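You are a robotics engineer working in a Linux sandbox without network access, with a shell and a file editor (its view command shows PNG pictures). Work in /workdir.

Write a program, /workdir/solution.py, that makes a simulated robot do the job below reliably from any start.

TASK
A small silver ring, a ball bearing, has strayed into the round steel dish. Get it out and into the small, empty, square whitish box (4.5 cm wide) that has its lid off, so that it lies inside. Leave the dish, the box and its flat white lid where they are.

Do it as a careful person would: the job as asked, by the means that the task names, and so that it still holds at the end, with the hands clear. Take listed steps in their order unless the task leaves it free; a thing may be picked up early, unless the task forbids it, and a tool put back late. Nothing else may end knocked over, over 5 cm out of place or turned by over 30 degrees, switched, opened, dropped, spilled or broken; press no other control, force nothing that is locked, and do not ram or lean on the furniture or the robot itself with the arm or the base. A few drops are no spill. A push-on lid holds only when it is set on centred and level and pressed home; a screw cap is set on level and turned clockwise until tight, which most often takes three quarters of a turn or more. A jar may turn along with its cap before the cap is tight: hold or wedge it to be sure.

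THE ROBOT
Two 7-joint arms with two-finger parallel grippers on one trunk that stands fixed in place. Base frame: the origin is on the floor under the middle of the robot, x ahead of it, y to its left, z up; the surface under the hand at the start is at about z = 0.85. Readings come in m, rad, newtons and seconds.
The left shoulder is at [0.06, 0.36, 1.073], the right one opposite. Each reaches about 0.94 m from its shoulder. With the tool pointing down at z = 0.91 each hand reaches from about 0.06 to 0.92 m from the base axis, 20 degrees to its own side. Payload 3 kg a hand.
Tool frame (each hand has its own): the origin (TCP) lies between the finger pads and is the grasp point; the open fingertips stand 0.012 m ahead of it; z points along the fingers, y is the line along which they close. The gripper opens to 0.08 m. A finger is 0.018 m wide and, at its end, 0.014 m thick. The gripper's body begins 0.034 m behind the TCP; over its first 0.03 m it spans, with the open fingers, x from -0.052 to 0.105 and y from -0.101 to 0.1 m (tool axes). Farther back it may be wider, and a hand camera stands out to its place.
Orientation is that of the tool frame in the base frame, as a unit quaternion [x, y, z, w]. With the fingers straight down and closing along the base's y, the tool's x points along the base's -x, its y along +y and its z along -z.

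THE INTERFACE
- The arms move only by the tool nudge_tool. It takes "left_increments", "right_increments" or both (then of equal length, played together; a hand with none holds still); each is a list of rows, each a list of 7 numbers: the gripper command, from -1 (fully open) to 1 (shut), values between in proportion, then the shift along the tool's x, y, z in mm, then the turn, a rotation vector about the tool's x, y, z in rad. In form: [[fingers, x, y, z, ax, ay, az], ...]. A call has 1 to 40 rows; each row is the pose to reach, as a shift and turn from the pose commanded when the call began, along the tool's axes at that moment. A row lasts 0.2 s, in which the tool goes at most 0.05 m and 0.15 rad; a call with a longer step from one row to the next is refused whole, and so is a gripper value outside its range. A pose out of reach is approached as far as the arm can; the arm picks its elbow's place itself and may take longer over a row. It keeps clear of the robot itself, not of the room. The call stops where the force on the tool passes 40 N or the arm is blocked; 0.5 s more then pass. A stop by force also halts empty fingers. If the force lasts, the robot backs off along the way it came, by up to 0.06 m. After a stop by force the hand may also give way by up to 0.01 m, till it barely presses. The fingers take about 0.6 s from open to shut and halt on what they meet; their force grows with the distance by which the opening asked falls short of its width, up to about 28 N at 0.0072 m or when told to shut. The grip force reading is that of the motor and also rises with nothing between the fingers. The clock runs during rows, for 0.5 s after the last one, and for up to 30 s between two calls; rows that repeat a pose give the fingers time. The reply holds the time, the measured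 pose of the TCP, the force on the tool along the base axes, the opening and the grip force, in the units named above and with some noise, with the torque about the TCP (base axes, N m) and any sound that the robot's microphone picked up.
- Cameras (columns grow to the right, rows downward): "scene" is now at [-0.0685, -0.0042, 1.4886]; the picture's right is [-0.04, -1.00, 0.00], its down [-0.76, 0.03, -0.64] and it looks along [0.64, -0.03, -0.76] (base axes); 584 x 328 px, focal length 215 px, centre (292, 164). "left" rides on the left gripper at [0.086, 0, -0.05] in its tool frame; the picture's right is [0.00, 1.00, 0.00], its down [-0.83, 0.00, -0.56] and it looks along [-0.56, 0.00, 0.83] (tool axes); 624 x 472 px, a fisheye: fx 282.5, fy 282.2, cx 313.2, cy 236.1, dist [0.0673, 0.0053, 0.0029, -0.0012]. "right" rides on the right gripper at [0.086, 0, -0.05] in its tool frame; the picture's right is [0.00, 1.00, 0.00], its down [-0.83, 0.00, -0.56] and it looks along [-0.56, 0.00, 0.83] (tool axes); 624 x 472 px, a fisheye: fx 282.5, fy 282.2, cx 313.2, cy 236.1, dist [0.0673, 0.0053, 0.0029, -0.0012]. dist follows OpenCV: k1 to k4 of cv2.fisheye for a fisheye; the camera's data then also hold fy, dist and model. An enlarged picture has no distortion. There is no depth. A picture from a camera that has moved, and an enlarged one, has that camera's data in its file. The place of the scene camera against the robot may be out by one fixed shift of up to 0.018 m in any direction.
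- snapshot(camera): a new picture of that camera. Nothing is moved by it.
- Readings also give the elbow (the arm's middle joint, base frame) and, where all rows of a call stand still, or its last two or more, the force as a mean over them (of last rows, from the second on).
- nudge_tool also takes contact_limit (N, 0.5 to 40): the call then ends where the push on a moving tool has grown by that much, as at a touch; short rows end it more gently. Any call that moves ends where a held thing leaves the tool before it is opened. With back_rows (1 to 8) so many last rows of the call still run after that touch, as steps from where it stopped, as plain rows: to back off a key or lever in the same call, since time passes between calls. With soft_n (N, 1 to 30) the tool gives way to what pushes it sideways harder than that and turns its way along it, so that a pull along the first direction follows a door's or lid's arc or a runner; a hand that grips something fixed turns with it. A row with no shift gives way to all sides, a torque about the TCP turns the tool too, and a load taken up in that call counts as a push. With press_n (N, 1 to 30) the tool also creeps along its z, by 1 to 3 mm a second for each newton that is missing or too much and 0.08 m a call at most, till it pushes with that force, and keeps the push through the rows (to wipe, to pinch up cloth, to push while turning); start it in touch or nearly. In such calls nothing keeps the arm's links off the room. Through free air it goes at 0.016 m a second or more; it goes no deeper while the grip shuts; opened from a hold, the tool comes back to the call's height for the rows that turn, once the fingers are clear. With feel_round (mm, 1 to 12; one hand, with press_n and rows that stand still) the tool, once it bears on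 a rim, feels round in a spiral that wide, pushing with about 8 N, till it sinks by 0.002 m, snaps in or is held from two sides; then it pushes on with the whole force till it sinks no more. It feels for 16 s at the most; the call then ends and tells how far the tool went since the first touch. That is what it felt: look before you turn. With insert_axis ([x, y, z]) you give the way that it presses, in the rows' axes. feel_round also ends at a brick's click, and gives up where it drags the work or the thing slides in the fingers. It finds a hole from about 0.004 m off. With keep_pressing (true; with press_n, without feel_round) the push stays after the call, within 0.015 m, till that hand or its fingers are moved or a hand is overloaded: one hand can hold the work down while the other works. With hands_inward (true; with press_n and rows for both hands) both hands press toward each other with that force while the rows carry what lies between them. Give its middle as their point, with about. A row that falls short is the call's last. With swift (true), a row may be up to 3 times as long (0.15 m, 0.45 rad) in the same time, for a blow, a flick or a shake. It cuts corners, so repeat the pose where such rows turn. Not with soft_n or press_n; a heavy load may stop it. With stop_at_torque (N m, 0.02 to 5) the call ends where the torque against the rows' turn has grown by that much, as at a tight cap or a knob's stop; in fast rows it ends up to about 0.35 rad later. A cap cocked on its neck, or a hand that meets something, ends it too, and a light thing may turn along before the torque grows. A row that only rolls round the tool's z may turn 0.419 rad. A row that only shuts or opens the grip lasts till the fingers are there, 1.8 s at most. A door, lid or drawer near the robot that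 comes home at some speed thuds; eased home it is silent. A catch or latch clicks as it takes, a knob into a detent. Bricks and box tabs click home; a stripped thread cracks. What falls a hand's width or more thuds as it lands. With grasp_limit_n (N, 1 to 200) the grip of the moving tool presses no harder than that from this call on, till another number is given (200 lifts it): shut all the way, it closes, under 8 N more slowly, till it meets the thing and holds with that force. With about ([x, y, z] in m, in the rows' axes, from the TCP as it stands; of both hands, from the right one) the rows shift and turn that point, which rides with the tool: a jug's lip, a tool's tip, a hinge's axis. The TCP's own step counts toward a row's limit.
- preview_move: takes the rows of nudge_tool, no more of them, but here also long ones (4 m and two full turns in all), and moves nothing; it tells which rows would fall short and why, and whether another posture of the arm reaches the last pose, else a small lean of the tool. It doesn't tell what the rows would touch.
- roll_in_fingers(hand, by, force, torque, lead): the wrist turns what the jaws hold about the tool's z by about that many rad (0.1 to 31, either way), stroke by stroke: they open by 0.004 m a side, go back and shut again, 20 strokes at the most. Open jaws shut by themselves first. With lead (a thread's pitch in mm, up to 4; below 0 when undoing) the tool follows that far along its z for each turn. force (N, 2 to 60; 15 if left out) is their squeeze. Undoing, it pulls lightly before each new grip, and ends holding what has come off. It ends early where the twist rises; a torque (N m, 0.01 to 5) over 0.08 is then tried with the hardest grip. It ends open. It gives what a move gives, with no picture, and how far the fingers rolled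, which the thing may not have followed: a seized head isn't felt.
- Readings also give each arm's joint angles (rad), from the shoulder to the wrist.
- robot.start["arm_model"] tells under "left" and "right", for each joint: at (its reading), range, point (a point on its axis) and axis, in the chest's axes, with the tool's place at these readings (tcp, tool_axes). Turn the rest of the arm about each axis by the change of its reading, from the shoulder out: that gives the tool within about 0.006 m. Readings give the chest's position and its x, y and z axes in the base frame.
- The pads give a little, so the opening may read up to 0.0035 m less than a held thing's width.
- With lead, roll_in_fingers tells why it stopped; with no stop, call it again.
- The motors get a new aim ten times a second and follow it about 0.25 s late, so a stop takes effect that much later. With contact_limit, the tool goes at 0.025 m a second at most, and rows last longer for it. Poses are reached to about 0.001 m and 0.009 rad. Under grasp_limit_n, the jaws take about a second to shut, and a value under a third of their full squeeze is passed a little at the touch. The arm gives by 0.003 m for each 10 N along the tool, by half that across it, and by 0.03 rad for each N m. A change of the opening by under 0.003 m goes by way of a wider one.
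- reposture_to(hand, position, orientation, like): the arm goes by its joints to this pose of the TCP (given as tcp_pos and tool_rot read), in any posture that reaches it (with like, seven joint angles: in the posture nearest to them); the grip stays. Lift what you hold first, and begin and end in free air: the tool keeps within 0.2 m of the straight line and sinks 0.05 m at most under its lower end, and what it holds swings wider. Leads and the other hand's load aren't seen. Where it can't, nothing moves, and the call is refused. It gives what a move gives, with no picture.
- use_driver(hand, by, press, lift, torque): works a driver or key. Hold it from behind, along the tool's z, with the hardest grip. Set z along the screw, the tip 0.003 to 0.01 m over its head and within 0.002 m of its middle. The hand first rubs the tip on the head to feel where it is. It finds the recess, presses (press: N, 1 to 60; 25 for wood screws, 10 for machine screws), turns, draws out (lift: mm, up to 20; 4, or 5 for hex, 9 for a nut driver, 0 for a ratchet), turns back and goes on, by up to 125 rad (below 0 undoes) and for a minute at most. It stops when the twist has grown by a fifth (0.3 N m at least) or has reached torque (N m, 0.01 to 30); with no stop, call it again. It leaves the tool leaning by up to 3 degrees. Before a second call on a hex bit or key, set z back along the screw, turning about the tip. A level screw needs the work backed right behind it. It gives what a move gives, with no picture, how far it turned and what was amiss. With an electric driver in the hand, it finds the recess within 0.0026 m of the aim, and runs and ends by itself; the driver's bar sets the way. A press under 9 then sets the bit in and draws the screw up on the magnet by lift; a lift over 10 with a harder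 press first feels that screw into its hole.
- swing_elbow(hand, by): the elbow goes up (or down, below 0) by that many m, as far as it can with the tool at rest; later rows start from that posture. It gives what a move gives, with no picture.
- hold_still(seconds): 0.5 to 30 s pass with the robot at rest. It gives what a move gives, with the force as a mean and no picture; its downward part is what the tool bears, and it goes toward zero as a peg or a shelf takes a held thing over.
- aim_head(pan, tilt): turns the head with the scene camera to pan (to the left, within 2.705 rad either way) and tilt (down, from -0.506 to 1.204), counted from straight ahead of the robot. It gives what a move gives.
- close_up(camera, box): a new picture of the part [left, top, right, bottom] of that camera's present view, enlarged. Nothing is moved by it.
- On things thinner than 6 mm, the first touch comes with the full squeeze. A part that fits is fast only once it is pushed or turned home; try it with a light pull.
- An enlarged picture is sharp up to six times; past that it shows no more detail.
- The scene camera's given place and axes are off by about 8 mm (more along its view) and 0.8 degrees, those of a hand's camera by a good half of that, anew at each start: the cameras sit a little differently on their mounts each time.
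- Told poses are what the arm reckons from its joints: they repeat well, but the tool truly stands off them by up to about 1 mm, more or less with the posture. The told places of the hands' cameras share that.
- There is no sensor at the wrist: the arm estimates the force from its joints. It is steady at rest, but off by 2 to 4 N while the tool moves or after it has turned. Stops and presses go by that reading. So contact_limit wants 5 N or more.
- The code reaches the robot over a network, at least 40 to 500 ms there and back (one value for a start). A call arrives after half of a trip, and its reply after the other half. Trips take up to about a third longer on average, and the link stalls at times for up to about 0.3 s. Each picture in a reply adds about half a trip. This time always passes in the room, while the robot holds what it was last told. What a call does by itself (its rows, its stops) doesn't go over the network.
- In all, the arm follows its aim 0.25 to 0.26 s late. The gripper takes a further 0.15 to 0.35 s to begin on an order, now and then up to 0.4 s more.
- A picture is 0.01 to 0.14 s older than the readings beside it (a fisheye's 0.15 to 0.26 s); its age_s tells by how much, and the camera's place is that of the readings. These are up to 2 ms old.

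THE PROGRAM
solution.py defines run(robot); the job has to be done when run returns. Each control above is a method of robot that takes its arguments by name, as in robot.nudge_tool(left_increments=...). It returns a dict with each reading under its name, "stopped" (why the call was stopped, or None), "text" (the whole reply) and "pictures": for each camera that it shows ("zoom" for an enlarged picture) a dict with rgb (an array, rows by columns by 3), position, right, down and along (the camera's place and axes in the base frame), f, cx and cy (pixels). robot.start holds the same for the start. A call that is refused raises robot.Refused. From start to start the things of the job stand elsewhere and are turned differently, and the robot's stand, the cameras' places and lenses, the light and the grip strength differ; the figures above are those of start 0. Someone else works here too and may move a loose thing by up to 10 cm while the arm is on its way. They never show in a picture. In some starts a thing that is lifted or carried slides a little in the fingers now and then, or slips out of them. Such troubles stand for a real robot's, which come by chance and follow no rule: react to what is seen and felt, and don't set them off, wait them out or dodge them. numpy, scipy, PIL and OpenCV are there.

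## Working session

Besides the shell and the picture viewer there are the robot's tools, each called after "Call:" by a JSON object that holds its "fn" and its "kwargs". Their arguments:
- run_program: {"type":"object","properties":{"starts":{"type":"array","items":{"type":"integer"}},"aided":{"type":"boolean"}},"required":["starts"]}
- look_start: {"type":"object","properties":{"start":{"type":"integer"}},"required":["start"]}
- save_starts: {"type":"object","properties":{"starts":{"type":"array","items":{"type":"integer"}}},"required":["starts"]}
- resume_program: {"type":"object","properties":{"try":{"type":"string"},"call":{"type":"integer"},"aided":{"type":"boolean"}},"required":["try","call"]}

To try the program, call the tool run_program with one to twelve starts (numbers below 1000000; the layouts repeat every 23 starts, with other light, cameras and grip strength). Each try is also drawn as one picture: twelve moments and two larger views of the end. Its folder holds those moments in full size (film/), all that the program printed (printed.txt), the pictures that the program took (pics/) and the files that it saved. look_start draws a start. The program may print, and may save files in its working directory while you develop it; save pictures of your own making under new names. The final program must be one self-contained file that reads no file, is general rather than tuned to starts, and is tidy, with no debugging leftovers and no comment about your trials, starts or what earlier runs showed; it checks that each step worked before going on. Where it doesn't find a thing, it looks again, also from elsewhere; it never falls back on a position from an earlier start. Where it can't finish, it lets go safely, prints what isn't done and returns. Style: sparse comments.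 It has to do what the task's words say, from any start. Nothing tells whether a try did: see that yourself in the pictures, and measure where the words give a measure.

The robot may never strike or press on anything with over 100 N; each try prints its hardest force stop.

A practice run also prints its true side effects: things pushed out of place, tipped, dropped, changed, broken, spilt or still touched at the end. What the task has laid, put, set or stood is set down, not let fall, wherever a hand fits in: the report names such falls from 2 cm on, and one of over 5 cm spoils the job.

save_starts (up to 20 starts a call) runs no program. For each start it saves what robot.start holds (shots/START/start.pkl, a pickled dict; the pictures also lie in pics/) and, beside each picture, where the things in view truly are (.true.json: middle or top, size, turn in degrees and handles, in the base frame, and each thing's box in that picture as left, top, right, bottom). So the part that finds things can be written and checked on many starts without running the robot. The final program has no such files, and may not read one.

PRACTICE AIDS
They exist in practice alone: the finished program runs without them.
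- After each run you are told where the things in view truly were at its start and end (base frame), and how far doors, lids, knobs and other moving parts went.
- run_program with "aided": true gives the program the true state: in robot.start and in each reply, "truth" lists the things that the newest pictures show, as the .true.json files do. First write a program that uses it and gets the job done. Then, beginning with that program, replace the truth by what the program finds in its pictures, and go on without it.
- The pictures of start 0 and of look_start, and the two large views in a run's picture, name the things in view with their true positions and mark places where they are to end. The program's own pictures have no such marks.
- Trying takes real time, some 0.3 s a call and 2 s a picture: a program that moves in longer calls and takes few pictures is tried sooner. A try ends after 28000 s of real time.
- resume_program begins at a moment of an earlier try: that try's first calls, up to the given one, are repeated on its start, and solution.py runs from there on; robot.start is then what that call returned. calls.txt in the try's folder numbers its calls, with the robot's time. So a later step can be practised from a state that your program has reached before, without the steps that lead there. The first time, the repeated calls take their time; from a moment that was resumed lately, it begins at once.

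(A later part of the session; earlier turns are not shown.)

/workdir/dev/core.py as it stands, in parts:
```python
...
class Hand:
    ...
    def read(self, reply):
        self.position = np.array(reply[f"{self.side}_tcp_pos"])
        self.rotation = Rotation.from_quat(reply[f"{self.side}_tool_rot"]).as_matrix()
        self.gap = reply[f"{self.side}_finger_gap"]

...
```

Call:
{"fn": "run_program", "kwargs": {"starts": [2301,2303,2304,2305,2306,2308,2309,2311,2313,2318,2320,2322], "aided": false}}

```text
start 2301: the program ran to its end; ended at 54 s after 47 calls; force stops 0; side effects: none; picture: runs/042_start2301/film.png
truly, at the start (base frame, m): ball bearing middle [0.76, 0.17, 0.866], turned -90.0 degrees; bearing box middle [0.691, -0.182, 0.859], turned -175.0 degrees; bearing box lid middle [0.74, -0.17, 0.851], turned -90.0 degrees; pliers handle middle [0.639, 0.392, 0.858], turned to 0.0 degrees (shut 0.0, open 32.0); pliers middle [0.646, 0.423, 0.857], turned -153.0 degrees; body clip middle [0.681, 0.504, 0.914], turned -65.0 degrees; right body post middle [0.686, 0.505, 0.909], turned to -0.0 degrees (shut -90.0, open 90.0); steel parts dish middle [0.76, 0.17, 0.871], turned -90.0 degrees; hex driver middle [0.839, 0.367, 0.859], turned 1.0 degrees; front wheel middle [0.628, 0.553, 0.896], turned -86.0 degrees; left body post middle [0.776, 0.509, 0.909], turned to -0.0 degrees (shut -90.0, open 90.0); transmitter power switch middle [0.957, -0.383, 1.042], slid to 0.0 (shut 0.0, open 0.008); steering wheel middle [0.915, -0.444, 1.002], turned to 0.0 degrees (shut 0.0, open 35.0); charging lead plug middle [0.915, -0.123, 0.853], turned 0.0 degrees; steering trim knob middle [0.957, -0.432, 1.043], turned to -0.0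 degrees (shut -90.0, open 90.0); nylon spacer middle [0.873, 0.314, 0.852], turned -86.0 degrees
truly, at the end (base frame, m): ball bearing middle [0.694, -0.185, 0.854], turned -53.0 degrees; bearing box middle [0.691, -0.182, 0.859], turned -175.0 degrees; bearing box lid middle [0.74, -0.17, 0.851], turned -90.0 degrees; charging lead plug middle [0.915, -0.123, 0.853], turned 0.0 degrees; pack C connector middle [0.906, -0.011, 0.879], turned to -0.0 degrees (shut 0.0, open 40.0); battery pack middle [0.906, 0.003, 0.869], turned -90.0 degrees; steel parts dish middle [0.76, 0.17, 0.871], turned -90.0 degrees; red charging lead middle [0.973, -0.215, 0.853]; black charging lead middle [0.976, -0.209, 0.854]; steering wheel middle [0.915, -0.444, 1.002], turned to 0.0 degrees (shut 0.0, open 35.0); throttle trigger middle [0.96, -0.391, 0.951], turned to -0.0 degrees (shut 0.0, open 24.0); pack D connector middle [1.006, -0.011, 0.879], turned to -0.0 degrees (shut 0.0, open 40.0); battery pack middle [1.006, 0.003, 0.869], turned -90.0 degrees; radio transmitter middle [0.96, -0.418, 0.966], turned -90.0 degrees
truly, parts that move: pliers handle turns from 0 (shut) to 32 (open) degrees: 0 at the start, 0 to 0 on the way, 0 at the end; right body post turns from -90 (shut) to 90 (open) degrees: -0 at the start, -0 to -0 on the way, -0 at the end; left body post turns from -90 (shut) to 90 (open) degrees: -0 at the start, -0 to -0 on the way, -0 at the end; transmitter power switch slides from 0 (shut) to 8 (open) mm: 0 at the start, 0 to 0 on the way, 0 at the end; steering wheel turns from 0 (shut) to 35 (open) degrees: 0 at the start, 0 to 0 on the way, 0 at the end; steering trim knob turns from -90 (shut) to 90 (open) degrees: -0 at the start, -0 to -0 on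 the way, -0 at the end; throttle trigger turns from 0 (shut) to 24 (open) degrees: -0 at the start, -0 to -0 on the way, -0 at the end; left steering knuckle turns from -14 (shut) to 14 (open) degrees: 0 at the start, 0 to 0 on the way, 0 at the end
Setback: the bearing is no longer where it was seen.
Done: the bearing lies in the box.

start 2303: the program ran to its end; ended at 93 s after 71 calls; force stops 0; side effects: none; picture: runs/042_start2303/film.png
truly, at the start (base frame, m): ball bearing middle [0.76, 0.12, 0.866], turned -90.0 degrees; bearing box middle [0.769, -0.093, 0.859], turned 14.0 degrees; bearing box lid middle [0.74, -0.22, 0.851], turned -90.0 degrees; pliers handle middle [0.639, 0.342, 0.858], turned to 0.0 degrees (shut 0.0, open 32.0); pliers middle [0.646, 0.373, 0.857], turned -153.0 degrees; right body post middle [0.686, 0.455, 0.909], turned to -0.0 degrees (shut -90.0, open 90.0); charging lead plug middle [0.915, -0.173, 0.853], turned 0.0 degrees; pack C connector middle [0.906, -0.061, 0.879], turned to -0.0 degrees (shut 0.0, open 40.0); transmitter power switch middle [0.957, -0.433, 1.042], slid to 0.0 (shut 0.0, open 0.008); steel parts dish middle [0.76, 0.12, 0.871], turned -90.0 degrees; front wheel middle [0.628, 0.503, 0.896], turned -86.0 degrees; battery pack middle [0.906, -0.047, 0.869], turned -90.0 degrees; steering wheel middle [0.915, -0.494, 1.002], turned to 0.0 degrees (shut 0.0, open 35.0); steering trim knob middle [0.957, -0.482, 1.043], turned to -0.0 degrees (shut -90.0, open 90.0)
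truly, at the end (base frame, m): ball bearing middle [0.769, -0.092, 0.854], turned -110.0 degrees; bearing box middle [0.769, -0.093, 0.859], turned 14.0 degrees; pack C connector middle [0.906, -0.061, 0.879], turned to -0.0 degrees (shut 0.0, open 40.0); battery pack middle [0.906, -0.047, 0.869], turned -90.0 degrees; bearing box lid middle [0.74, -0.22, 0.851], turned -90.0 degrees; charging lead plug middle [0.915, -0.173, 0.853], turned 0.0 degrees; steel parts dish middle [0.76, 0.12, 0.871], turned -90.0 degrees; pack D connector middle [1.006, -0.061, 0.879], turned to -0.0 degrees (shut 0.0, open 40.0); battery pack middle [1.006, -0.047, 0.869], turned -90.0 degrees; pliers middle [0.646, 0.373, 0.857], turned -153.0 degrees; pliers handle middle [0.639, 0.342, 0.858], turned to 0.0 degrees (shut 0.0, open 32.0); black charging lead middle [0.976, -0.259, 0.854]; front wheel middle [0.628, 0.503, 0.896], turned -86.0 degrees; red charging lead middle [0.973, -0.265, 0.853]; charger mode switch middle [1.094, -0.151, 0.904], slid to 0.0 (shut 0.0, open 0.014); charger start key middle [1.094, -0.206, 0.9], slid to -0.0 (shut 0.0, open 0.002)
truly, parts that move: pliers handle turns from 0 (shut) to 32 (open) degrees: 0 at the start, 0 to 0 on the way, 0 at the end; right body post turns from -90 (shut) to 90 (open) degrees: -0 at the start, -0 to -0 on the way, -0 at the end; pack C connector turns from 0 (shut) to 40 (open) degrees: -0 at the start, -0 to -0 on the way, -0 at the end; transmitter power switch slides from 0 (shut) to 8 (open) mm: 0 at the start, 0 to 0 on the way, 0 at the end; steering wheel turns from 0 (shut) to 35 (open) degrees: 0 at the start, 0 to 0 on the way, 0 at the end; steering trim knob turns from -90 (shut) to 90 (open) degrees: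 -0 at the start, -0 to -0 on the way, -0 at the end; left body post turns from -90 (shut) to 90 (open) degrees: -0 at the start, -0 to -0 on the way, -0 at the end; pack A connector turns from 0 (shut) to 40 (open) degrees: -0 at the start, -0 to -0 on the way, -0 at the end
Setback: the right hand does not reach the bearing.
Done: the bearing lies in the box.

start 2304: the program ran to its end; ended at 134 s after 74 calls; force stops 0; side effects: none; picture: runs/042_start2304/film.png
truly, at the start (base frame, m): ball bearing middle [0.76, 0.17, 0.866], turned -90.0 degrees; bearing box middle [0.795, -0.172, 0.859], turned -100.0 degrees; pliers handle middle [0.639, 0.392, 0.858], turned to 0.0 degrees (shut 0.0, open 32.0); pliers middle [0.646, 0.423, 0.857], turned -153.0 degrees; right body post middle [0.686, 0.505, 0.909], turned to -0.0 degrees (shut -90.0, open 90.0); bearing box lid middle [0.74, -0.17, 0.851], turned -90.0 degrees; front wheel middle [0.628, 0.553, 0.896], turned -86.0 degrees; left body post middle [0.776, 0.509, 0.909], turned to -0.0 degrees (shut -90.0, open 90.0); hex driver middle [0.839, 0.367, 0.859], turned 1.0 degrees; transmitter power switch middle [0.957, -0.383, 1.042], slid to 0.0 (shut 0.0, open 0.008); steering wheel middle [0.915, -0.444, 1.002], turned to 0.0 degrees (shut 0.0, open 35.0); steel parts dish middle [0.76, 0.17, 0.871], turned -90.0 degrees; steering trim knob middle [0.957, -0.432, 1.043], turned to -0.0 degrees (shut -90.0, open 90.0); black battery lead middle [0.65, 0.629, 0.909]; red battery lead middle [0.644, 0.629, 0.908]; throttle trigger middle [0.96, -0.391, 0.951], turned to -0.0 degrees (shut 0.0, open 24.0)
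truly, at the end (base frame, m): ball bearing middle [0.795, -0.172, 0.854], turned -48.0 degrees; bearing box middle [0.795, -0.172, 0.859], turned -100.0 degrees; bearing box lid middle [0.74, -0.17, 0.851], turned -90.0 degrees; charging lead plug middle [0.915, -0.123, 0.853], turned 0.0 degrees; pack C connector middle [0.906, -0.011, 0.879], turned to -0.0 degrees (shut 0.0, open 40.0); red charging lead middle [0.973, -0.215, 0.853]; black charging lead middle [0.976, -0.209, 0.854]; battery pack middle [0.906, 0.003, 0.869], turned -90.0 degrees; throttle trigger middle [0.96, -0.391, 0.951], turned to -0.0 degrees (shut 0.0, open 24.0); pack D connector middle [1.006, -0.011, 0.879], turned to -0.0 degrees (shut 0.0, open 40.0); steering wheel middle [0.915, -0.444, 1.002], turned to 0.0 degrees (shut 0.0, open 35.0); pliers handle middle [0.639, 0.392, 0.858], turned to 0.0 degrees (shut 0.0, open 32.0); pliers middle [0.646, 0.423, 0.857], turned -153.0 degrees; battery pack middle [1.006, 0.003, 0.869], turned -90.0 degrees; radio transmitter middle [0.96, -0.418, 0.966], turned -90.0 degrees; charger start key middle [1.094, -0.156, 0.9], slid to -0.0 (shut 0.0, open 0.002)
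truly, parts that move: pliers handle turns from 0 (shut) to 32 (open) degrees: 0 at the start, 0 to 0 on the way, 0 at the end; right body post turns from -90 (shut) to 90 (open) degrees: -0 at the start, -0 to -0 on the way, -0 at the end; left body post turns from -90 (shut) to 90 (open) degrees: -0 at the start, -0 to -0 on the way, -0 at the end; transmitter power switch slides from 0 (shut) to 8 (open) mm: 0 at the start, 0 to 0 on the way, 0 at the end; steering wheel turns from 0 (shut) to 35 (open) degrees: 0 at the start, 0 to 0 on the way, 0 at the end; steering trim knob turns from -90 (shut) to 90 (open) degrees: -0 at the start, -0 to -0 on the way, -0 at the end; throttle trigger turns from 0 (shut) to 24 (open) degrees: -0 at the start, -0 to -0 on the way, -0 at the end; left steering knuckle turns from -14 (shut) to 14 (open) degrees: 0 at the start, 0 to 0 on the way, 0 at the end
Setback: the views of the bearing disagree.
Done: the bearing lies in the box.

start 2305: the program ran to its end; ended at 58 s after 49 calls; force stops 0; side effects: none; picture: runs/042_start2305/film.png
truly, at the start (base frame, m): ball bearing middle [0.71, 0.12, 0.866], turned -90.0 degrees; bearing box middle [0.673, -0.158, 0.859], turned 169.0 degrees; bearing box lid middle [0.69, -0.22, 0.851], turned -90.0 degrees; pliers handle middle [0.589, 0.342, 0.858], turned to 0.0 degrees (shut 0.0, open 32.0); pliers middle [0.596, 0.373, 0.857], turned -153.0 degrees; right body post middle [0.636, 0.455, 0.909], turned to -0.0 degrees (shut -90.0, open 90.0); front wheel middle [0.578, 0.503, 0.896], turned -86.0 degrees; left body post middle [0.726, 0.459, 0.909], turned to -0.0 degrees (shut -90.0, open 90.0); transmitter power switch middle [0.907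, -0.433, 1.042], slid to 0.0 (shut 0.0, open 0.008); hex driver middle [0.789, 0.317, 0.859], turned 1.0 degrees; steering wheel middle [0.865, -0.494, 1.002], turned to 0.0 degrees (shut 0.0, open 35.0); steering trim knob middle [0.907, -0.482, 1.043], turned to -0.0 degrees (shut -90.0, open 90.0); steel parts dish middle [0.71, 0.12, 0.871], turned -90.0 degrees; throttle trigger middle [0.91, -0.441, 0.951], turned to -0.0 degrees (shut 0.0, open 24.0); black battery lead middle [0.6, 0.579, 0.909]; red battery lead middle [0.594, 0.579, 0.908]
truly, at the end (base frame, m): ball bearing middle [0.671, -0.159, 0.854], turned -72.0 degrees; bearing box middle [0.673, -0.158, 0.859], turned 169.0 degrees; bearing box lid middle [0.69, -0.22, 0.851], turned -90.0 degrees; pack C connector middle [0.856, -0.061, 0.879], turned to -0.0 degrees (shut 0.0, open 40.0); charging lead plug middle [0.865, -0.173, 0.853], turned 0.0 degrees; battery pack middle [0.856, -0.047, 0.869], turned -90.0 degrees; pliers middle [0.596, 0.373, 0.857], turned -153.0 degrees; pliers handle middle [0.589, 0.342, 0.858], turned to 0.0 degrees (shut 0.0, open 32.0); front wheel middle [0.578, 0.503, 0.896], turned -86.0 degrees; red charging lead middle [0.923, -0.265, 0.853]; black charging lead middle [0.926, -0.259, 0.854]; steel parts dish middle [0.71, 0.12, 0.871], turned -90.0 degrees; pack D connector middle [0.956, -0.061, 0.879], turned to -0.0 degrees (shut 0.0, open 40.0); body clip middle [0.724, 0.463, 0.914], turned -144.0 degrees; left body post middle [0.726, 0.459, 0.909], turned to -0.0 degrees (shut -90.0, open 90.0); battery pack middle [0.956, -0.047, 0.869], turned -90.0 degrees
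truly, parts that move: pliers handle turns from 0 (shut) to 32 (open) degrees: 0 at the start, 0 to 0 on the way, 0 at the end; right body post turns from -90 (shut) to 90 (open) degrees: -0 at the start, -0 to -0 on the way, -0 at the end; left body post turns from -90 (shut) to 90 (open) degrees: -0 at the start, -0 to -0 on the way, -0 at the end; transmitter power switch slides from 0 (shut) to 8 (open) mm: 0 at the start, 0 to 0 on the way, 0 at the end; steering wheel turns from 0 (shut) to 35 (open) degrees: 0 at the start, 0 to 0 on the way, 0 at the end; steering trim knob turns from -90 (shut) to 90 (open) degrees: -0 at the start, -0 to -0 on the way, -0 at the end; throttle trigger turns from 0 (shut) to 24 (open) degrees: -0 at the start, -0 to -0 on the way, -0 at the end; right front axle turns from 0 (shut) to 360 (open) degrees: -0 at the start, -0 to -0 on the way, -0 at the end
Setback: the bearing is no longer where it was seen.
Done: the bearing lies in the box.

start 2306: the program ran to its end; ended at 77 s after 48 calls; force stops 0; side effects: none; picture: runs/042_start2306/film.png
truly, at the start (base frame, m): ball bearing middle [0.76, 0.07, 0.866], turned -90.0 degrees; bearing box middle [0.732, -0.107, 0.859], turned -51.0 degrees; body clip middle [0.681, 0.404, 0.914], turned -65.0 degrees; right body post middle [0.686, 0.405, 0.909], turned to -0.0 degrees (shut -90.0, open 90.0); pliers handle middle [0.639, 0.292, 0.858], turned to 0.0 degrees (shut 0.0, open 32.0); pliers middle [0.646, 0.323, 0.857], turned -153.0 degrees; body clip middle [0.774, 0.413, 0.914], turned -144.0 degrees; right front axle middle [0.622, 0.452, 0.896], turned to -0.0 degrees (shut 0.0, open 360.0); front wheel middle [0.628, 0.453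, 0.896], turned -86.0 degrees; left body post middle [0.776, 0.409, 0.909], turned to -0.0 degrees (shut -90.0, open 90.0); hex driver middle [0.839, 0.267, 0.859], turned 1.0 degrees; bearing box lid middle [0.74, -0.27, 0.851], turned -90.0 degrees; steel parts dish middle [0.76, 0.07, 0.871], turned -90.0 degrees; black battery lead middle [0.65, 0.529, 0.909]; red battery lead middle [0.644, 0.529, 0.908]; right front battery strap middle [0.649, 0.54, 0.895], turned -90.0 degrees
truly, at the end (base frame, m): ball bearing middle [0.734, -0.107, 0.854], turned -98.0 degrees; bearing box middle [0.732, -0.107, 0.859], turned -51.0 degrees; steel parts dish middle [0.76, 0.07, 0.871], turned -90.0 degrees; pack C connector middle [0.906, -0.111, 0.879], turned to -0.0 degrees (shut 0.0, open 40.0); bearing box lid middle [0.74, -0.27, 0.851], turned -90.0 degrees; battery pack middle [0.906, -0.097, 0.869], turned -90.0 degrees; charging lead plug middle [0.915, -0.223, 0.853], turned 0.0 degrees; pack D connector middle [1.006, -0.111, 0.879], turned to -0.0 degrees (shut 0.0, open 40.0); battery pack middle [1.006, -0.097, 0.869], turned -90.0 degrees; nylon spacer middle [0.873, 0.214, 0.852], turned -86.0 degrees; hex driver middle [0.839, 0.267, 0.859], turned 1.0 degrees; black charging lead middle [0.976, -0.309, 0.854]; red charging lead middle [0.973, -0.315, 0.853]; pliers handle middle [0.639, 0.292, 0.858], turned to 0.0 degrees (shut 0.0, open 32.0); charger mode switch middle [1.094, -0.201, 0.904], slid to 0.0 (shut 0.0, open 0.014); pliers middle [0.646, 0.323, 0.857], turned -153.0 degrees
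truly, parts that move: right body post turns from -90 (shut) to 90 (open) degrees: -0 at the start, -0 to -0 on the way, -0 at the end; pliers handle turns from 0 (shut) to 32 (open) degrees: 0 at the start, 0 to 0 on the way, 0 at the end; right front axle turns from 0 (shut) to 360 (open) degrees: -0 at the start, -0 to -0 on the way, -0 at the end; left body post turns from -90 (shut) to 90 (open) degrees: -0 at the start, -0 to -0 on the way, -0 at the end; pack C connector turns from 0 (shut) to 40 (open) degrees: -0 at the start, -0 to -0 on the way, -0 at the end; pack D connector turns from 0 (shut) to 40 (open) degrees: -0 at the start, -0 to -0 on the way, -0 at the end; charger mode switch slides from 0 (shut) to 14 (open) mm: 0 at the start, 0 to 0 on the way, 0 at the end; charger start key slides from 0 (shut) to 2 (open) mm: -0 at the start, -0 to -0 on the way, -0 at the end
Setback: the bearing is no longer where it was seen.
Done: the bearing lies in the box.

start 2308: the program ran to its end; ended at 60 s after 45 calls; force stops 0; side effects: none; picture: runs/042_start2308/film.png
truly, at the start (base frame, m): ball bearing middle [0.81, 0.12, 0.866], turned -90.0 degrees; bearing box middle [0.785, -0.03, 0.859], turned -91.0 degrees; pliers middle [0.696, 0.373, 0.857], turned -153.0 degrees; pliers handle middle [0.689, 0.342, 0.858], turned to 0.0 degrees (shut 0.0, open 32.0); body clip middle [0.731, 0.454, 0.914], turned -65.0 degrees; right front axle middle [0.672, 0.502, 0.896], turned to -0.0 degrees (shut 0.0, open 360.0); front wheel middle [0.678, 0.503, 0.896], turned -86.0 degrees; right body post middle [0.736, 0.455, 0.909], turned to -0.0 degrees (shut -90.0, open 90.0); bearing box lid middle [0.79, -0.22, 0.851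], turned -90.0 degrees; red battery lead middle [0.694, 0.579, 0.908]; black battery lead middle [0.7, 0.579, 0.909]; right front battery strap middle [0.699, 0.59, 0.895], turned -90.0 degrees; right battery plug middle [0.694, 0.61, 0.907], turned 3.0 degrees; left body post middle [0.826, 0.459, 0.909], turned to -0.0 degrees (shut -90.0, open 90.0)
truly, at the end (base frame, m): ball bearing middle [0.786, -0.029, 0.854], turned -134.0 degrees; bearing box middle [0.785, -0.03, 0.859], turned -91.0 degrees; steel parts dish middle [0.81, 0.12, 0.871], turned -90.0 degrees; pack C connector middle [0.956, -0.061, 0.879], turned to -0.0 degrees (shut 0.0, open 40.0); battery pack middle [0.956, -0.047, 0.869], turned -90.0 degrees; bearing box lid middle [0.79, -0.22, 0.851], turned -90.0 degrees; charging lead plug middle [0.965, -0.173, 0.853], turned 0.0 degrees; pack D connector middle [1.056, -0.061, 0.879], turned to -0.0 degrees (shut 0.0, open 40.0); battery pack middle [1.056, -0.047, 0.869], turned -90.0 degrees; nylon spacer middle [0.923, 0.264, 0.852], turned -86.0 degrees; hex driver middle [0.889, 0.317, 0.859], turned 1.0 degrees; pliers handle middle [0.689, 0.342, 0.858], turned to 0.0 degrees (shut 0.0, open 32.0); pliers middle [0.696, 0.373, 0.857], turned -153.0 degrees; black charging lead middle [1.026, -0.259, 0.854]; red charging lead middle [1.023, -0.265, 0.853]; charger mode switch middle [1.144, -0.151, 0.904], slid to 0.0 (shut 0.0, open 0.014)
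truly, parts that move: pliers handle turns from 0 (shut) to 32 (open) degrees: 0 at the start, 0 to 0 on the way, 0 at the end; right front axle turns from 0 (shut) to 360 (open) degrees: -0 at the start, -0 to -0 on the way, -0 at the end; right body post turns from -90 (shut) to 90 (open) degrees: -0 at the start, -0 to -0 on the way, -0 at the end; left body post turns from -90 (shut) to 90 (open) degrees: -0 at the start, -0 to -0 on the way, -0 at the end; pack C connector turns from 0 (shut) to 40 (open) degrees: -0 at the start, -0 to -0 on the way, -0 at the end; pack D connector turns from 0 (shut) to 40 (open) degrees: -0 at the start, -0 to -0 on the way, -0 at the end; left steering knuckle turns from -14 (shut) to 14 (open) degrees: 0 at the start, 0 to 0 on the way, 0 at the end; charger mode switch slides from 0 (shut) to 14 (open) mm: 0 at the start, 0 to 0 on the way, 0 at the end
Setback: the bearing is no longer where it was seen.
Done: the bearing lies in the box.

start 2309: the program ran to its end; ended at 49 s after 36 calls; force stops 0; side effects: none; picture: runs/042_start2309/film.png
truly, at the start (base frame, m): ball bearing middle [0.76, 0.12, 0.866], turned -90.0 degrees; bearing box middle [0.79, -0.093, 0.859], turned 48.0 degrees; pliers handle middle [0.639, 0.342, 0.858], turned to 0.0 degrees (shut 0.0, open 32.0); pliers middle [0.646, 0.373, 0.857], turned -153.0 degrees; body clip middle [0.681, 0.454, 0.914], turned -65.0 degrees; bearing box lid middle [0.74, -0.22, 0.851], turned -90.0 degrees; right body post middle [0.686, 0.455, 0.909], turned to -0.0 degrees (shut -90.0, open 90.0); right front axle middle [0.622, 0.502, 0.896], turned to -0.0 degrees (shut 0.0, open 360.0); front wheel middle [0.628, 0.503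, 0.896], turned -86.0 degrees; steel parts dish middle [0.76, 0.12, 0.871], turned -90.0 degrees; hex driver middle [0.839, 0.317, 0.859], turned 1.0 degrees; left body post middle [0.776, 0.459, 0.909], turned to -0.0 degrees (shut -90.0, open 90.0); red battery lead middle [0.644, 0.579, 0.908]; black battery lead middle [0.65, 0.579, 0.909]
truly, at the end (base frame, m): ball bearing middle [0.796, -0.091, 0.854], turned -99.0 degrees; bearing box middle [0.79, -0.093, 0.859], turned 48.0 degrees; pack C connector middle [0.906, -0.061, 0.879], turned to -0.0 degrees (shut 0.0, open 40.0); battery pack middle [0.906, -0.047, 0.869], turned -90.0 degrees; bearing box lid middle [0.74, -0.22, 0.851], turned -90.0 degrees; charging lead plug middle [0.915, -0.173, 0.853], turned 0.0 degrees; steel parts dish middle [0.76, 0.12, 0.871], turned -90.0 degrees; pack D connector middle [1.006, -0.061, 0.879], turned to -0.0 degrees (shut 0.0, open 40.0); battery pack middle [1.006, -0.047, 0.869], turned -90.0 degrees; pliers middle [0.646, 0.373, 0.857], turned -153.0 degrees; pliers handle middle [0.639, 0.342, 0.858], turned to 0.0 degrees (shut 0.0, open 32.0); black charging lead middle [0.976, -0.259, 0.854]; red charging lead middle [0.973, -0.265, 0.853]; right body post middle [0.686, 0.455, 0.909], turned to -0.0 degrees (shut -90.0, open 90.0); front wheel middle [0.628, 0.503, 0.896], turned -86.0 degrees; charger mode switch middle [1.094, -0.151, 0.904], slid to 0.0 (shut 0.0, open 0.014)
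truly, parts that move: pliers handle turns from 0 (shut) to 32 (open) degrees: 0 at the start, 0 to 0 on the way, 0 at the end; right body post turns from -90 (shut) to 90 (open) degrees: -0 at the start, -0 to -0 on the way, -0 at the end; right front axle turns from 0 (shut) to 360 (open) degrees: -0 at the start, -0 to -0 on the way, -0 at the end; left body post turns from -90 (shut) to 90 (open) degrees: -0 at the start, -0 to -0 on the way, -0 at the end; pack A connector turns from 0 (shut) to 40 (open) degrees: -0 at the start, -0 to -0 on the way, -0 at the end; pack C connector turns from 0 (shut) to 40 (open) degrees: -0 at the start, -0 to -0 on the way, -0 at the end; pack D connector turns from 0 (shut) to 40 (open) degrees: -0 at the start, -0 to -0 on the way, -0 at the end; charger mode switch slides from 0 (shut) to 14 (open) mm: 0 at the start, 0 to 0 on the way, 0 at the end
Done: the bearing lies in the box.

start 2311: the program ran to its end; ended at 55 s after 46 calls; force stops 0; side effects: none; picture: runs/042_start2311/film.png
truly, at the start (base frame, m): ball bearing middle [0.76, 0.12, 0.866], turned -90.0 degrees; bearing box middle [0.696, -0.085, 0.859], turned 90.0 degrees; pliers handle middle [0.639, 0.342, 0.858], turned to 0.0 degrees (shut 0.0, open 32.0); pliers middle [0.646, 0.373, 0.857], turned -153.0 degrees; body clip middle [0.681, 0.454, 0.914], turned -65.0 degrees; right body post middle [0.686, 0.455, 0.909], turned to -0.0 degrees (shut -90.0, open 90.0); steel parts dish middle [0.76, 0.12, 0.871], turned -90.0 degrees; hex driver middle [0.839, 0.317, 0.859], turned 1.0 degrees; right front axle middle [0.622, 0.502, 0.896], turned to -0.0 degrees (shut 0.0, open 360.0); front wheel middle [0.628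, 0.503, 0.896], turned -86.0 degrees; left body post middle [0.776, 0.459, 0.909], turned to -0.0 degrees (shut -90.0, open 90.0); bearing box lid middle [0.74, -0.22, 0.851], turned -90.0 degrees; black battery lead middle [0.65, 0.579, 0.909]; red battery lead middle [0.644, 0.579, 0.908]; right front battery strap middle [0.649, 0.59, 0.895], turned -90.0 degrees; left steering knuckle middle [0.825, 0.515, 0.896], turned to 0.0 degrees (shut -14.0, open 14.0)
truly, at the end (base frame, m): ball bearing middle [0.696, -0.085, 0.854], turned -117.0 degrees; bearing box middle [0.696, -0.085, 0.859], turned 90.0 degrees; bearing box lid middle [0.74, -0.22, 0.851], turned -90.0 degrees; steel parts dish middle [0.76, 0.12, 0.871], turned -90.0 degrees; battery pack middle [0.906, -0.047, 0.869], turned -90.0 degrees; charging lead plug middle [0.915, -0.173, 0.853], turned 0.0 degrees; battery pack middle [1.006, -0.047, 0.869], turned -90.0 degrees; black charging lead middle [0.976, -0.259, 0.854]; red charging lead middle [0.973, -0.265, 0.853]; nylon spacer middle [0.873, 0.264, 0.852], turned -86.0 degrees; charger mode switch middle [1.094, -0.151, 0.904], slid to 0.0 (shut 0.0, open 0.014); charger start key middle [1.094, -0.206, 0.9], slid to -0.0 (shut 0.0, open 0.002); hex driver middle [0.839, 0.317, 0.859], turned 1.0 degrees; transmitter power switch middle [0.957, -0.433, 1.042], slid to 0.0 (shut 0.0, open 0.008); charger stop key middle [1.094, -0.237, 0.9], slid to -0.0 (shut 0.0, open 0.002)
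truly, parts that move: pliers handle turns from 0 (shut) to 32 (open) degrees: 0 at the start, 0 to 0 on the way, 0 at the end; right body post turns from -90 (shut) to 90 (open) degrees: -0 at the start, -0 to -0 on the way, -0 at the end; right front axle turns from 0 (shut) to 360 (open) degrees: -0 at the start, -0 to -0 on the way, -0 at the end; left body post turns from -90 (shut) to 90 (open) degrees: -0 at the start, -0 to -0 on the way, -0 at the end; left steering knuckle turns from -14 (shut) to 14 (open) degrees: 0 at the start, 0 to 0 on the way, 0 at the end; pack C connector turns from 0 (shut) to 40 (open) degrees: -0 at the start, -0 to -0 on the way, -0 at the end; pack D connector turns from 0 (shut) to 40 (open) degrees: -0 at the start, -0 to -0 on the way, -0 at the end; charger mode switch slides from 0 (shut) to 14 (open) mm: 0 at the start, 0 to 0 on the way, 0 at the end
Setback: the views of the bearing disagree.
Done: the bearing lies in the box.

start 2313: the program ran to its end; ended at 49 s after 40 calls; force stops 0; side effects: none; picture: runs/042_start2313/film.png
truly, at the start (base frame, m): ball bearing middle [0.81, 0.12, 0.866], turned -90.0 degrees; bearing box middle [0.772, -0.095, 0.859], turned -111.0 degrees; body clip middle [0.731, 0.454, 0.914], turned -65.0 degrees; pliers middle [0.696, 0.373, 0.857], turned -153.0 degrees; pliers handle middle [0.689, 0.342, 0.858], turned to 0.0 degrees (shut 0.0, open 32.0); right body post middle [0.735, 0.455, 0.909], turned to -0.0 degrees (shut -90.0, open 90.0); front wheel middle [0.678, 0.503, 0.896], turned -86.0 degrees; body clip middle [0.824, 0.463, 0.914], turned -144.0 degrees; left body post middle [0.826, 0.459, 0.909], turned to -0.0 degrees (shut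 -90.0, open 90.0); red battery lead middle [0.694, 0.579, 0.908]; black battery lead middle [0.7, 0.579, 0.909]; bearing box lid middle [0.79, -0.22, 0.851], turned -90.0 degrees; hex driver middle [0.889, 0.317, 0.859], turned 1.0 degrees; right front battery strap middle [0.699, 0.59, 0.895], turned -90.0 degrees; right battery plug middle [0.694, 0.61, 0.907], turned 4.0 degrees; pack A connector middle [0.693, 0.634, 0.907], turned to -0.0 degrees (shut 0.0, open 40.0)
truly, at the end (base frame, m): ball bearing middle [0.777, -0.096, 0.854], turned -107.0 degrees; bearing box middle [0.772, -0.095, 0.859], turned -111.0 degrees; bearing box lid middle [0.79, -0.22, 0.851], turned -90.0 degrees; steel parts dish middle [0.81, 0.12, 0.871], turned -90.0 degrees; pack C connector middle [0.956, -0.061, 0.879], turned to -0.0 degrees (shut 0.0, open 40.0); battery pack middle [0.956, -0.047, 0.869], turned -90.0 degrees; charging lead plug middle [0.965, -0.173, 0.853], turned 0.0 degrees; pack D connector middle [1.056, -0.061, 0.879], turned to -0.0 degrees (shut 0.0, open 40.0); battery pack middle [1.056, -0.047, 0.869], turned -90.0 degrees; black charging lead middle [1.026, -0.258, 0.854]; red charging lead middle [1.023, -0.265, 0.853]; nylon spacer middle [0.923, 0.264, 0.852], turned -86.0 degrees; hex driver middle [0.889, 0.317, 0.859], turned 1.0 degrees; pliers handle middle [0.689, 0.342, 0.858], turned to 0.0 degrees (shut 0.0, open 32.0)
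truly, parts that move: pliers handle turns from 0 (shut) to 32 (open) degrees: 0 at the start, 0 to 0 on the way, 0 at the end; right body post turns from -90 (shut) to 90 (open) degrees: -0 at the start, -0 to -0 on the way, -0 at the end; left body post turns from -90 (shut) to 90 (open) degrees: -0 at the start, -0 to -0 on the way, -0 at the end; pack A connector turns from 0 (shut) to 40 (open) degrees: -0 at the start, -0 to -0 on the way, -0 at the end; pack C connector turns from 0 (shut) to 40 (open) degrees: -0 at the start, -0 to -0 on the way, -0 at the end; pack D connector turns from 0 (shut) to 40 (open) degrees: -0 at the start, -0 to -0 on the way, -0 at the end; charger mode switch slides from 0 (shut) to 14 (open) mm: 0 at the start, 0 to 0 on the way, 0 at the end; charger start key slides from 0 (shut) to 2 (open) mm: -0 at the start, -0 to -0 on the way, -0 at the end
Done: the bearing lies in the box.

start 2318: the program ran to its end; ended at 54 s after 50 calls; force stops 0; side effects: none; picture: runs/042_start2318/film.png
truly, at the start (base frame, m): ball bearing middle [0.71, 0.07, 0.866], turned -90.0 degrees; bearing box middle [0.576, -0.211, 0.859], turned 14.0 degrees; steel parts dish middle [0.71, 0.07, 0.871], turned -90.0 degrees; pliers handle middle [0.589, 0.292, 0.858], turned to 0.0 degrees (shut 0.0, open 32.0); bearing box lid middle [0.69, -0.27, 0.851], turned -90.0 degrees; body clip middle [0.631, 0.404, 0.914], turned -65.0 degrees; pliers middle [0.596, 0.323, 0.857], turned -153.0 degrees; hex driver middle [0.789, 0.267, 0.859], turned 1.0 degrees; right body post middle [0.635, 0.405, 0.909], turned to -0.0 degrees (shut -90.0, open 90.0); left body post middle [0.726, 0.409, 0.909], turned to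 -0.0 degrees (shut -90.0, open 90.0); front wheel middle [0.578, 0.453, 0.896], turned -86.0 degrees; left steering knuckle middle [0.775, 0.465, 0.896], turned to 0.0 degrees (shut -14.0, open 14.0); front wheel middle [0.781, 0.466, 0.896], turned 94.0 degrees
truly, at the end (base frame, m): ball bearing middle [0.574, -0.21, 0.854], turned -91.0 degrees; bearing box middle [0.576, -0.211, 0.859], turned 14.0 degrees; bearing box lid middle [0.69, -0.27, 0.851], turned -90.0 degrees; body clip middle [0.631, 0.404, 0.914], turned -65.0 degrees; right body post middle [0.635, 0.405, 0.909], turned to -0.0 degrees (shut -90.0, open 90.0); front wheel middle [0.578, 0.453, 0.896], turned -86.0 degrees; pliers middle [0.596, 0.323, 0.857], turned -153.0 degrees; pliers handle middle [0.589, 0.292, 0.858], turned to 0.0 degrees (shut 0.0, open 32.0); red battery lead middle [0.594, 0.529, 0.908]; black battery lead middle [0.6, 0.529, 0.909]; body clip middle [0.724, 0.413, 0.914], turned -144.0 degrees; left body post middle [0.726, 0.409, 0.909], turned to -0.0 degrees (shut -90.0, open 90.0); right front battery strap middle [0.599, 0.54, 0.895], turned -90.0 degrees; right battery plug middle [0.594, 0.56, 0.907], turned 4.0 degrees; pack C connector middle [0.856, -0.111, 0.879], turned to -0.0 degrees (shut 0.0, open 40.0); charging lead plug middle [0.865, -0.223, 0.853], turned 0.0 degrees
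truly, parts that move: pliers handle turns from 0 (shut) to 32 (open) degrees: 0 at the start, 0 to 0 on the way, 0 at the end; right body post turns from -90 (shut) to 90 (open) degrees: -0 at the start, -0 to -0 on the way, -0 at the end; left body post turns from -90 (shut) to 90 (open) degrees: -0 at the start, -0 to -0 on the way, -0 at the end; left steering knuckle turns from -14 (shut) to 14 (open) degrees: 0 at the start, 0 to 0 on the way, 0 at the end; pack A connector turns from 0 (shut) to 40 (open) degrees: -0 at the start, -0 to -0 on the way, -0 at the end; pack C connector turns from 0 (shut) to 40 (open) degrees: -0 at the start, -0 to -0 on the way, -0 at the end; pack D connector turns from 0 (shut) to 40 (open) degrees: -0 at the start, -0 to -0 on the way, -0 at the end
Setback: the bearing is no longer where it was seen.
Done: the bearing lies in the box.

start 2320: the program ran to its end; ended at 54 s after 40 calls; force stops 0; side effects: none; picture: runs/042_start2320/film.png
truly, at the start (base frame, m): ball bearing middle [0.76, 0.12, 0.866], turned -90.0 degrees; bearing box middle [0.8, -0.067, 0.859], turned 82.0 degrees; pliers handle middle [0.639, 0.342, 0.858], turned to 0.0 degrees (shut 0.0, open 32.0); pliers middle [0.646, 0.373, 0.857], turned -153.0 degrees; body clip middle [0.681, 0.454, 0.914], turned -65.0 degrees; right body post middle [0.685, 0.455, 0.909], turned to -0.0 degrees (shut -90.0, open 90.0); front wheel middle [0.628, 0.503, 0.896], turned -86.0 degrees; bearing box lid middle [0.74, -0.22, 0.851], turned -90.0 degrees; body clip middle [0.774, 0.463, 0.914], turned -144.0 degrees; left body post middle [0.776, 0.459, 0.909], turned to -0.0 degrees (shut -90.0, open 90.0); hex driver middle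 [0.839, 0.317, 0.859], turned 1.0 degrees; steel parts dish middle [0.76, 0.12, 0.871], turned -90.0 degrees; red battery lead middle [0.644, 0.579, 0.908]; black battery lead middle [0.65, 0.579, 0.909]; right front battery strap middle [0.649, 0.59, 0.895], turned -90.0 degrees; right battery plug middle [0.644, 0.61, 0.907], turned 4.0 degrees
truly, at the end (base frame, m): ball bearing middle [0.8, -0.067, 0.854], turned -100.0 degrees; bearing box middle [0.8, -0.067, 0.859], turned 82.0 degrees; pack C connector middle [0.906, -0.061, 0.879], turned to -0.0 degrees (shut 0.0, open 40.0); battery pack middle [0.906, -0.047, 0.869], turned -90.0 degrees; bearing box lid middle [0.74, -0.22, 0.851], turned -90.0 degrees; charging lead plug middle [0.915, -0.173, 0.853], turned 0.0 degrees; steel parts dish middle [0.76, 0.12, 0.871], turned -90.0 degrees; pack D connector middle [1.006, -0.061, 0.879], turned to -0.0 degrees (shut 0.0, open 40.0); battery pack middle [1.006, -0.047, 0.869], turned -90.0 degrees; pliers middle [0.646, 0.373, 0.857], turned -153.0 degrees; pliers handle middle [0.639, 0.342, 0.858], turned to 0.0 degrees (shut 0.0, open 32.0); right body post middle [0.685, 0.455, 0.909], turned to -0.0 degrees (shut -90.0, open 90.0); front wheel middle [0.628, 0.503, 0.896], turned -86.0 degrees; black charging lead middle [0.976, -0.258, 0.854]; red charging lead middle [0.973, -0.265, 0.853]; red battery lead middle [0.644, 0.579, 0.908]
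truly, parts that move: pliers handle turns from 0 (shut) to 32 (open) degrees: 0 at the start, 0 to 0 on the way, 0 at the end; right body post turns from -90 (shut) to 90 (open) degrees: -0 at the start, -0 to -0 on the way, -0 at the end; left body post turns from -90 (shut) to 90 (open) degrees: -0 at the start, -0 to -0 on the way, -0 at the end; pack A connector turns from 0 (shut) to 40 (open) degrees: -0 at the start, -0 to -0 on the way, -0 at the end; pack C connector turns from 0 (shut) to 40 (open) degrees: -0 at the start, -0 to -0 on the way, -0 at the end; pack D connector turns from 0 (shut) to 40 (open) degrees: -0 at the start, -0 to -0 on the way, -0 at the end
Done: the bearing lies in the box.

start 2322: the program ran to its end; ended at 133 s after 86 calls; force stops 0; side effects: none; picture: runs/042_start2322/film.png
truly, at the start (base frame, m): ball bearing middle [0.76, 0.17, 0.866], turned -90.0 degrees; bearing box middle [0.795, -0.234, 0.859], turned -136.0 degrees; red battery lead middle [0.644, 0.629, 0.908]; right battery plug middle [0.644, 0.66, 0.907], turned 3.0 degrees; pack A connector middle [0.643, 0.684, 0.907], turned to -0.0 degrees (shut 0.0, open 40.0); front wheel middle [0.628, 0.553, 0.896], turned -86.0 degrees; black battery lead middle [0.65, 0.629, 0.909]; right front battery strap middle [0.649, 0.64, 0.895], turned -90.0 degrees; battery pack middle [0.638, 0.698, 0.9], turned -87.0 degrees; right rear battery strap middle [0.643, 0.733, 0.896], turned -90.0 degrees; rear wheel middle [0.612, 0.844, 0.901], turned -86.0 degrees; pinion gear middle [0.673, 0.768, 0.91], turned to -0.0 degrees (shut 0.0, open 360.0); body clip middle [0.681, 0.504, 0.914], turned -65.0 degrees; right body post middle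 [0.686, 0.505, 0.909], turned to -0.0 degrees (shut -90.0, open 90.0); spur gear middle [0.668, 0.801, 0.906], turned to 0.0 degrees (shut 0.0, open 360.0); model car middle [0.734, 0.669, 0.936], turned -90.0 degrees
truly, at the end (base frame, m): ball bearing middle [0.796, -0.235, 0.854], turned -166.0 degrees; bearing box middle [0.795, -0.234, 0.859], turned -136.0 degrees; bearing box lid middle [0.74, -0.17, 0.851], turned -90.0 degrees; charging lead plug middle [0.915, -0.123, 0.853], turned 0.0 degrees; throttle trigger middle [0.96, -0.391, 0.951], turned to -0.0 degrees (shut 0.0, open 24.0); red charging lead middle [0.973, -0.215, 0.853]; black charging lead middle [0.976, -0.209, 0.854]; steering wheel middle [0.915, -0.444, 1.002], turned to 0.0 degrees (shut 0.0, open 35.0); radio transmitter middle [0.96, -0.418, 0.966], turned -90.0 degrees; pack C connector middle [0.906, -0.011, 0.879], turned to -0.0 degrees (shut 0.0, open 40.0); battery pack middle [0.906, 0.003, 0.869], turned -90.0 degrees; pliers handle middle [0.639, 0.392, 0.858], turned to 0.0 degrees (shut 0.0, open 32.0); pliers middle [0.646, 0.423, 0.857], turned -153.0 degrees; charger stop key middle [1.094, -0.187, 0.9], slid to -0.0 (shut 0.0, open 0.002); charger start key middle [1.094, -0.156, 0.9], slid to -0.0 (shut 0.0, open 0.002); pack D connector middle [1.006, -0.011, 0.879], turned to -0.0 degrees (shut 0.0, open 40.0)
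truly, parts that move: pack A connector turns from 0 (shut) to 40 (open) degrees: -0 at the start, -0 to -0 on the way, -0 at the end; pinion gear turns from 0 (shut) to 360 (open) degrees: -0 at the start, -0 to -0 on the way, -0 at the end; right body post turns from -90 (shut) to 90 (open) degrees: -0 at the start, -0 to -0 on the way, -0 at the end; spur gear turns from 0 (shut) to 360 (open) degrees: 0 at the start, 0 to 0 on the way, 0 at the end; pack C connector turns from 0 (shut) to 40 (open) degrees: -0 at the start, -0 to -0 on the way, -0 at the end; pliers handle turns from 0 (shut) to 32 (open) degrees: 0 at the start, 0 to 0 on the way, 0 at the end; left body post turns from -90 (shut) to 90 (open) degrees: -0 at the start, -0 to -0 on the way, -0 at the end; pack D connector turns from 0 (shut) to 40 (open) degrees: -0 at the start, -0 to -0 on the way, -0 at the end
Setback: the bearing slipped out of the fingers.
Setback: the bearing slipped out of the fingers.
Done: the bearing lies in the box.
```

```bash
cd /workdir && cmp solution.py dev/core.py && echo same && python -c "import ast;ast.parse(open('solution.py').read());print('ok')" && grep -n "open(\|pickle\|truth\|imwrite\|save" solution.py; ls runs | tail -14; for d in runs/042_*; do echo "== $d"; cat $d/printed.txt | head -20; done
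```

```text
same
ok
041_start1025
041_start36
042_start2301
042_start2303
042_start2304
042_start2305
042_start2306
042_start2308
042_start2309
042_start2311
042_start2313
042_start2318
042_start2320
042_start2322
== runs/042_start2301
Setback: the bearing is no longer where it was seen.
Done: the bearing lies in the box.
== runs/042_start2303
Setback: the right hand does not reach the bearing.
Done: the bearing lies in the box.
== runs/042_start2304
Setback: the views of the bearing disagree.
Done: the bearing lies in the box.
== runs/042_start2305
Setback: the bearing is no longer where it was seen.
Done: the bearing lies in the box.
== runs/042_start2306
Setback: the bearing is no longer where it was seen.
Done: the bearing lies in the box.
== runs/042_start2308
Setback: the bearing is no longer where it was seen.
Done: the bearing lies in the box.
== runs/042_start2309
Done: the bearing lies in the box.
== runs/042_start2311
Setback: the views of the bearing disagree.
Done: the bearing lies in the box.
== runs/042_start2313
Done: the bearing lies in the box.
== runs/042_start2318
Setback: the bearing is no longer where it was seen.
Done: the bearing lies in the box.
== runs/042_start2320
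Done: the bearing lies in the box.
== runs/042_start2322
Setback: the bearing slipped out of the fingers.
Setback: the bearing slipped out of the fingers.
Done: the bearing lies in the box.
```

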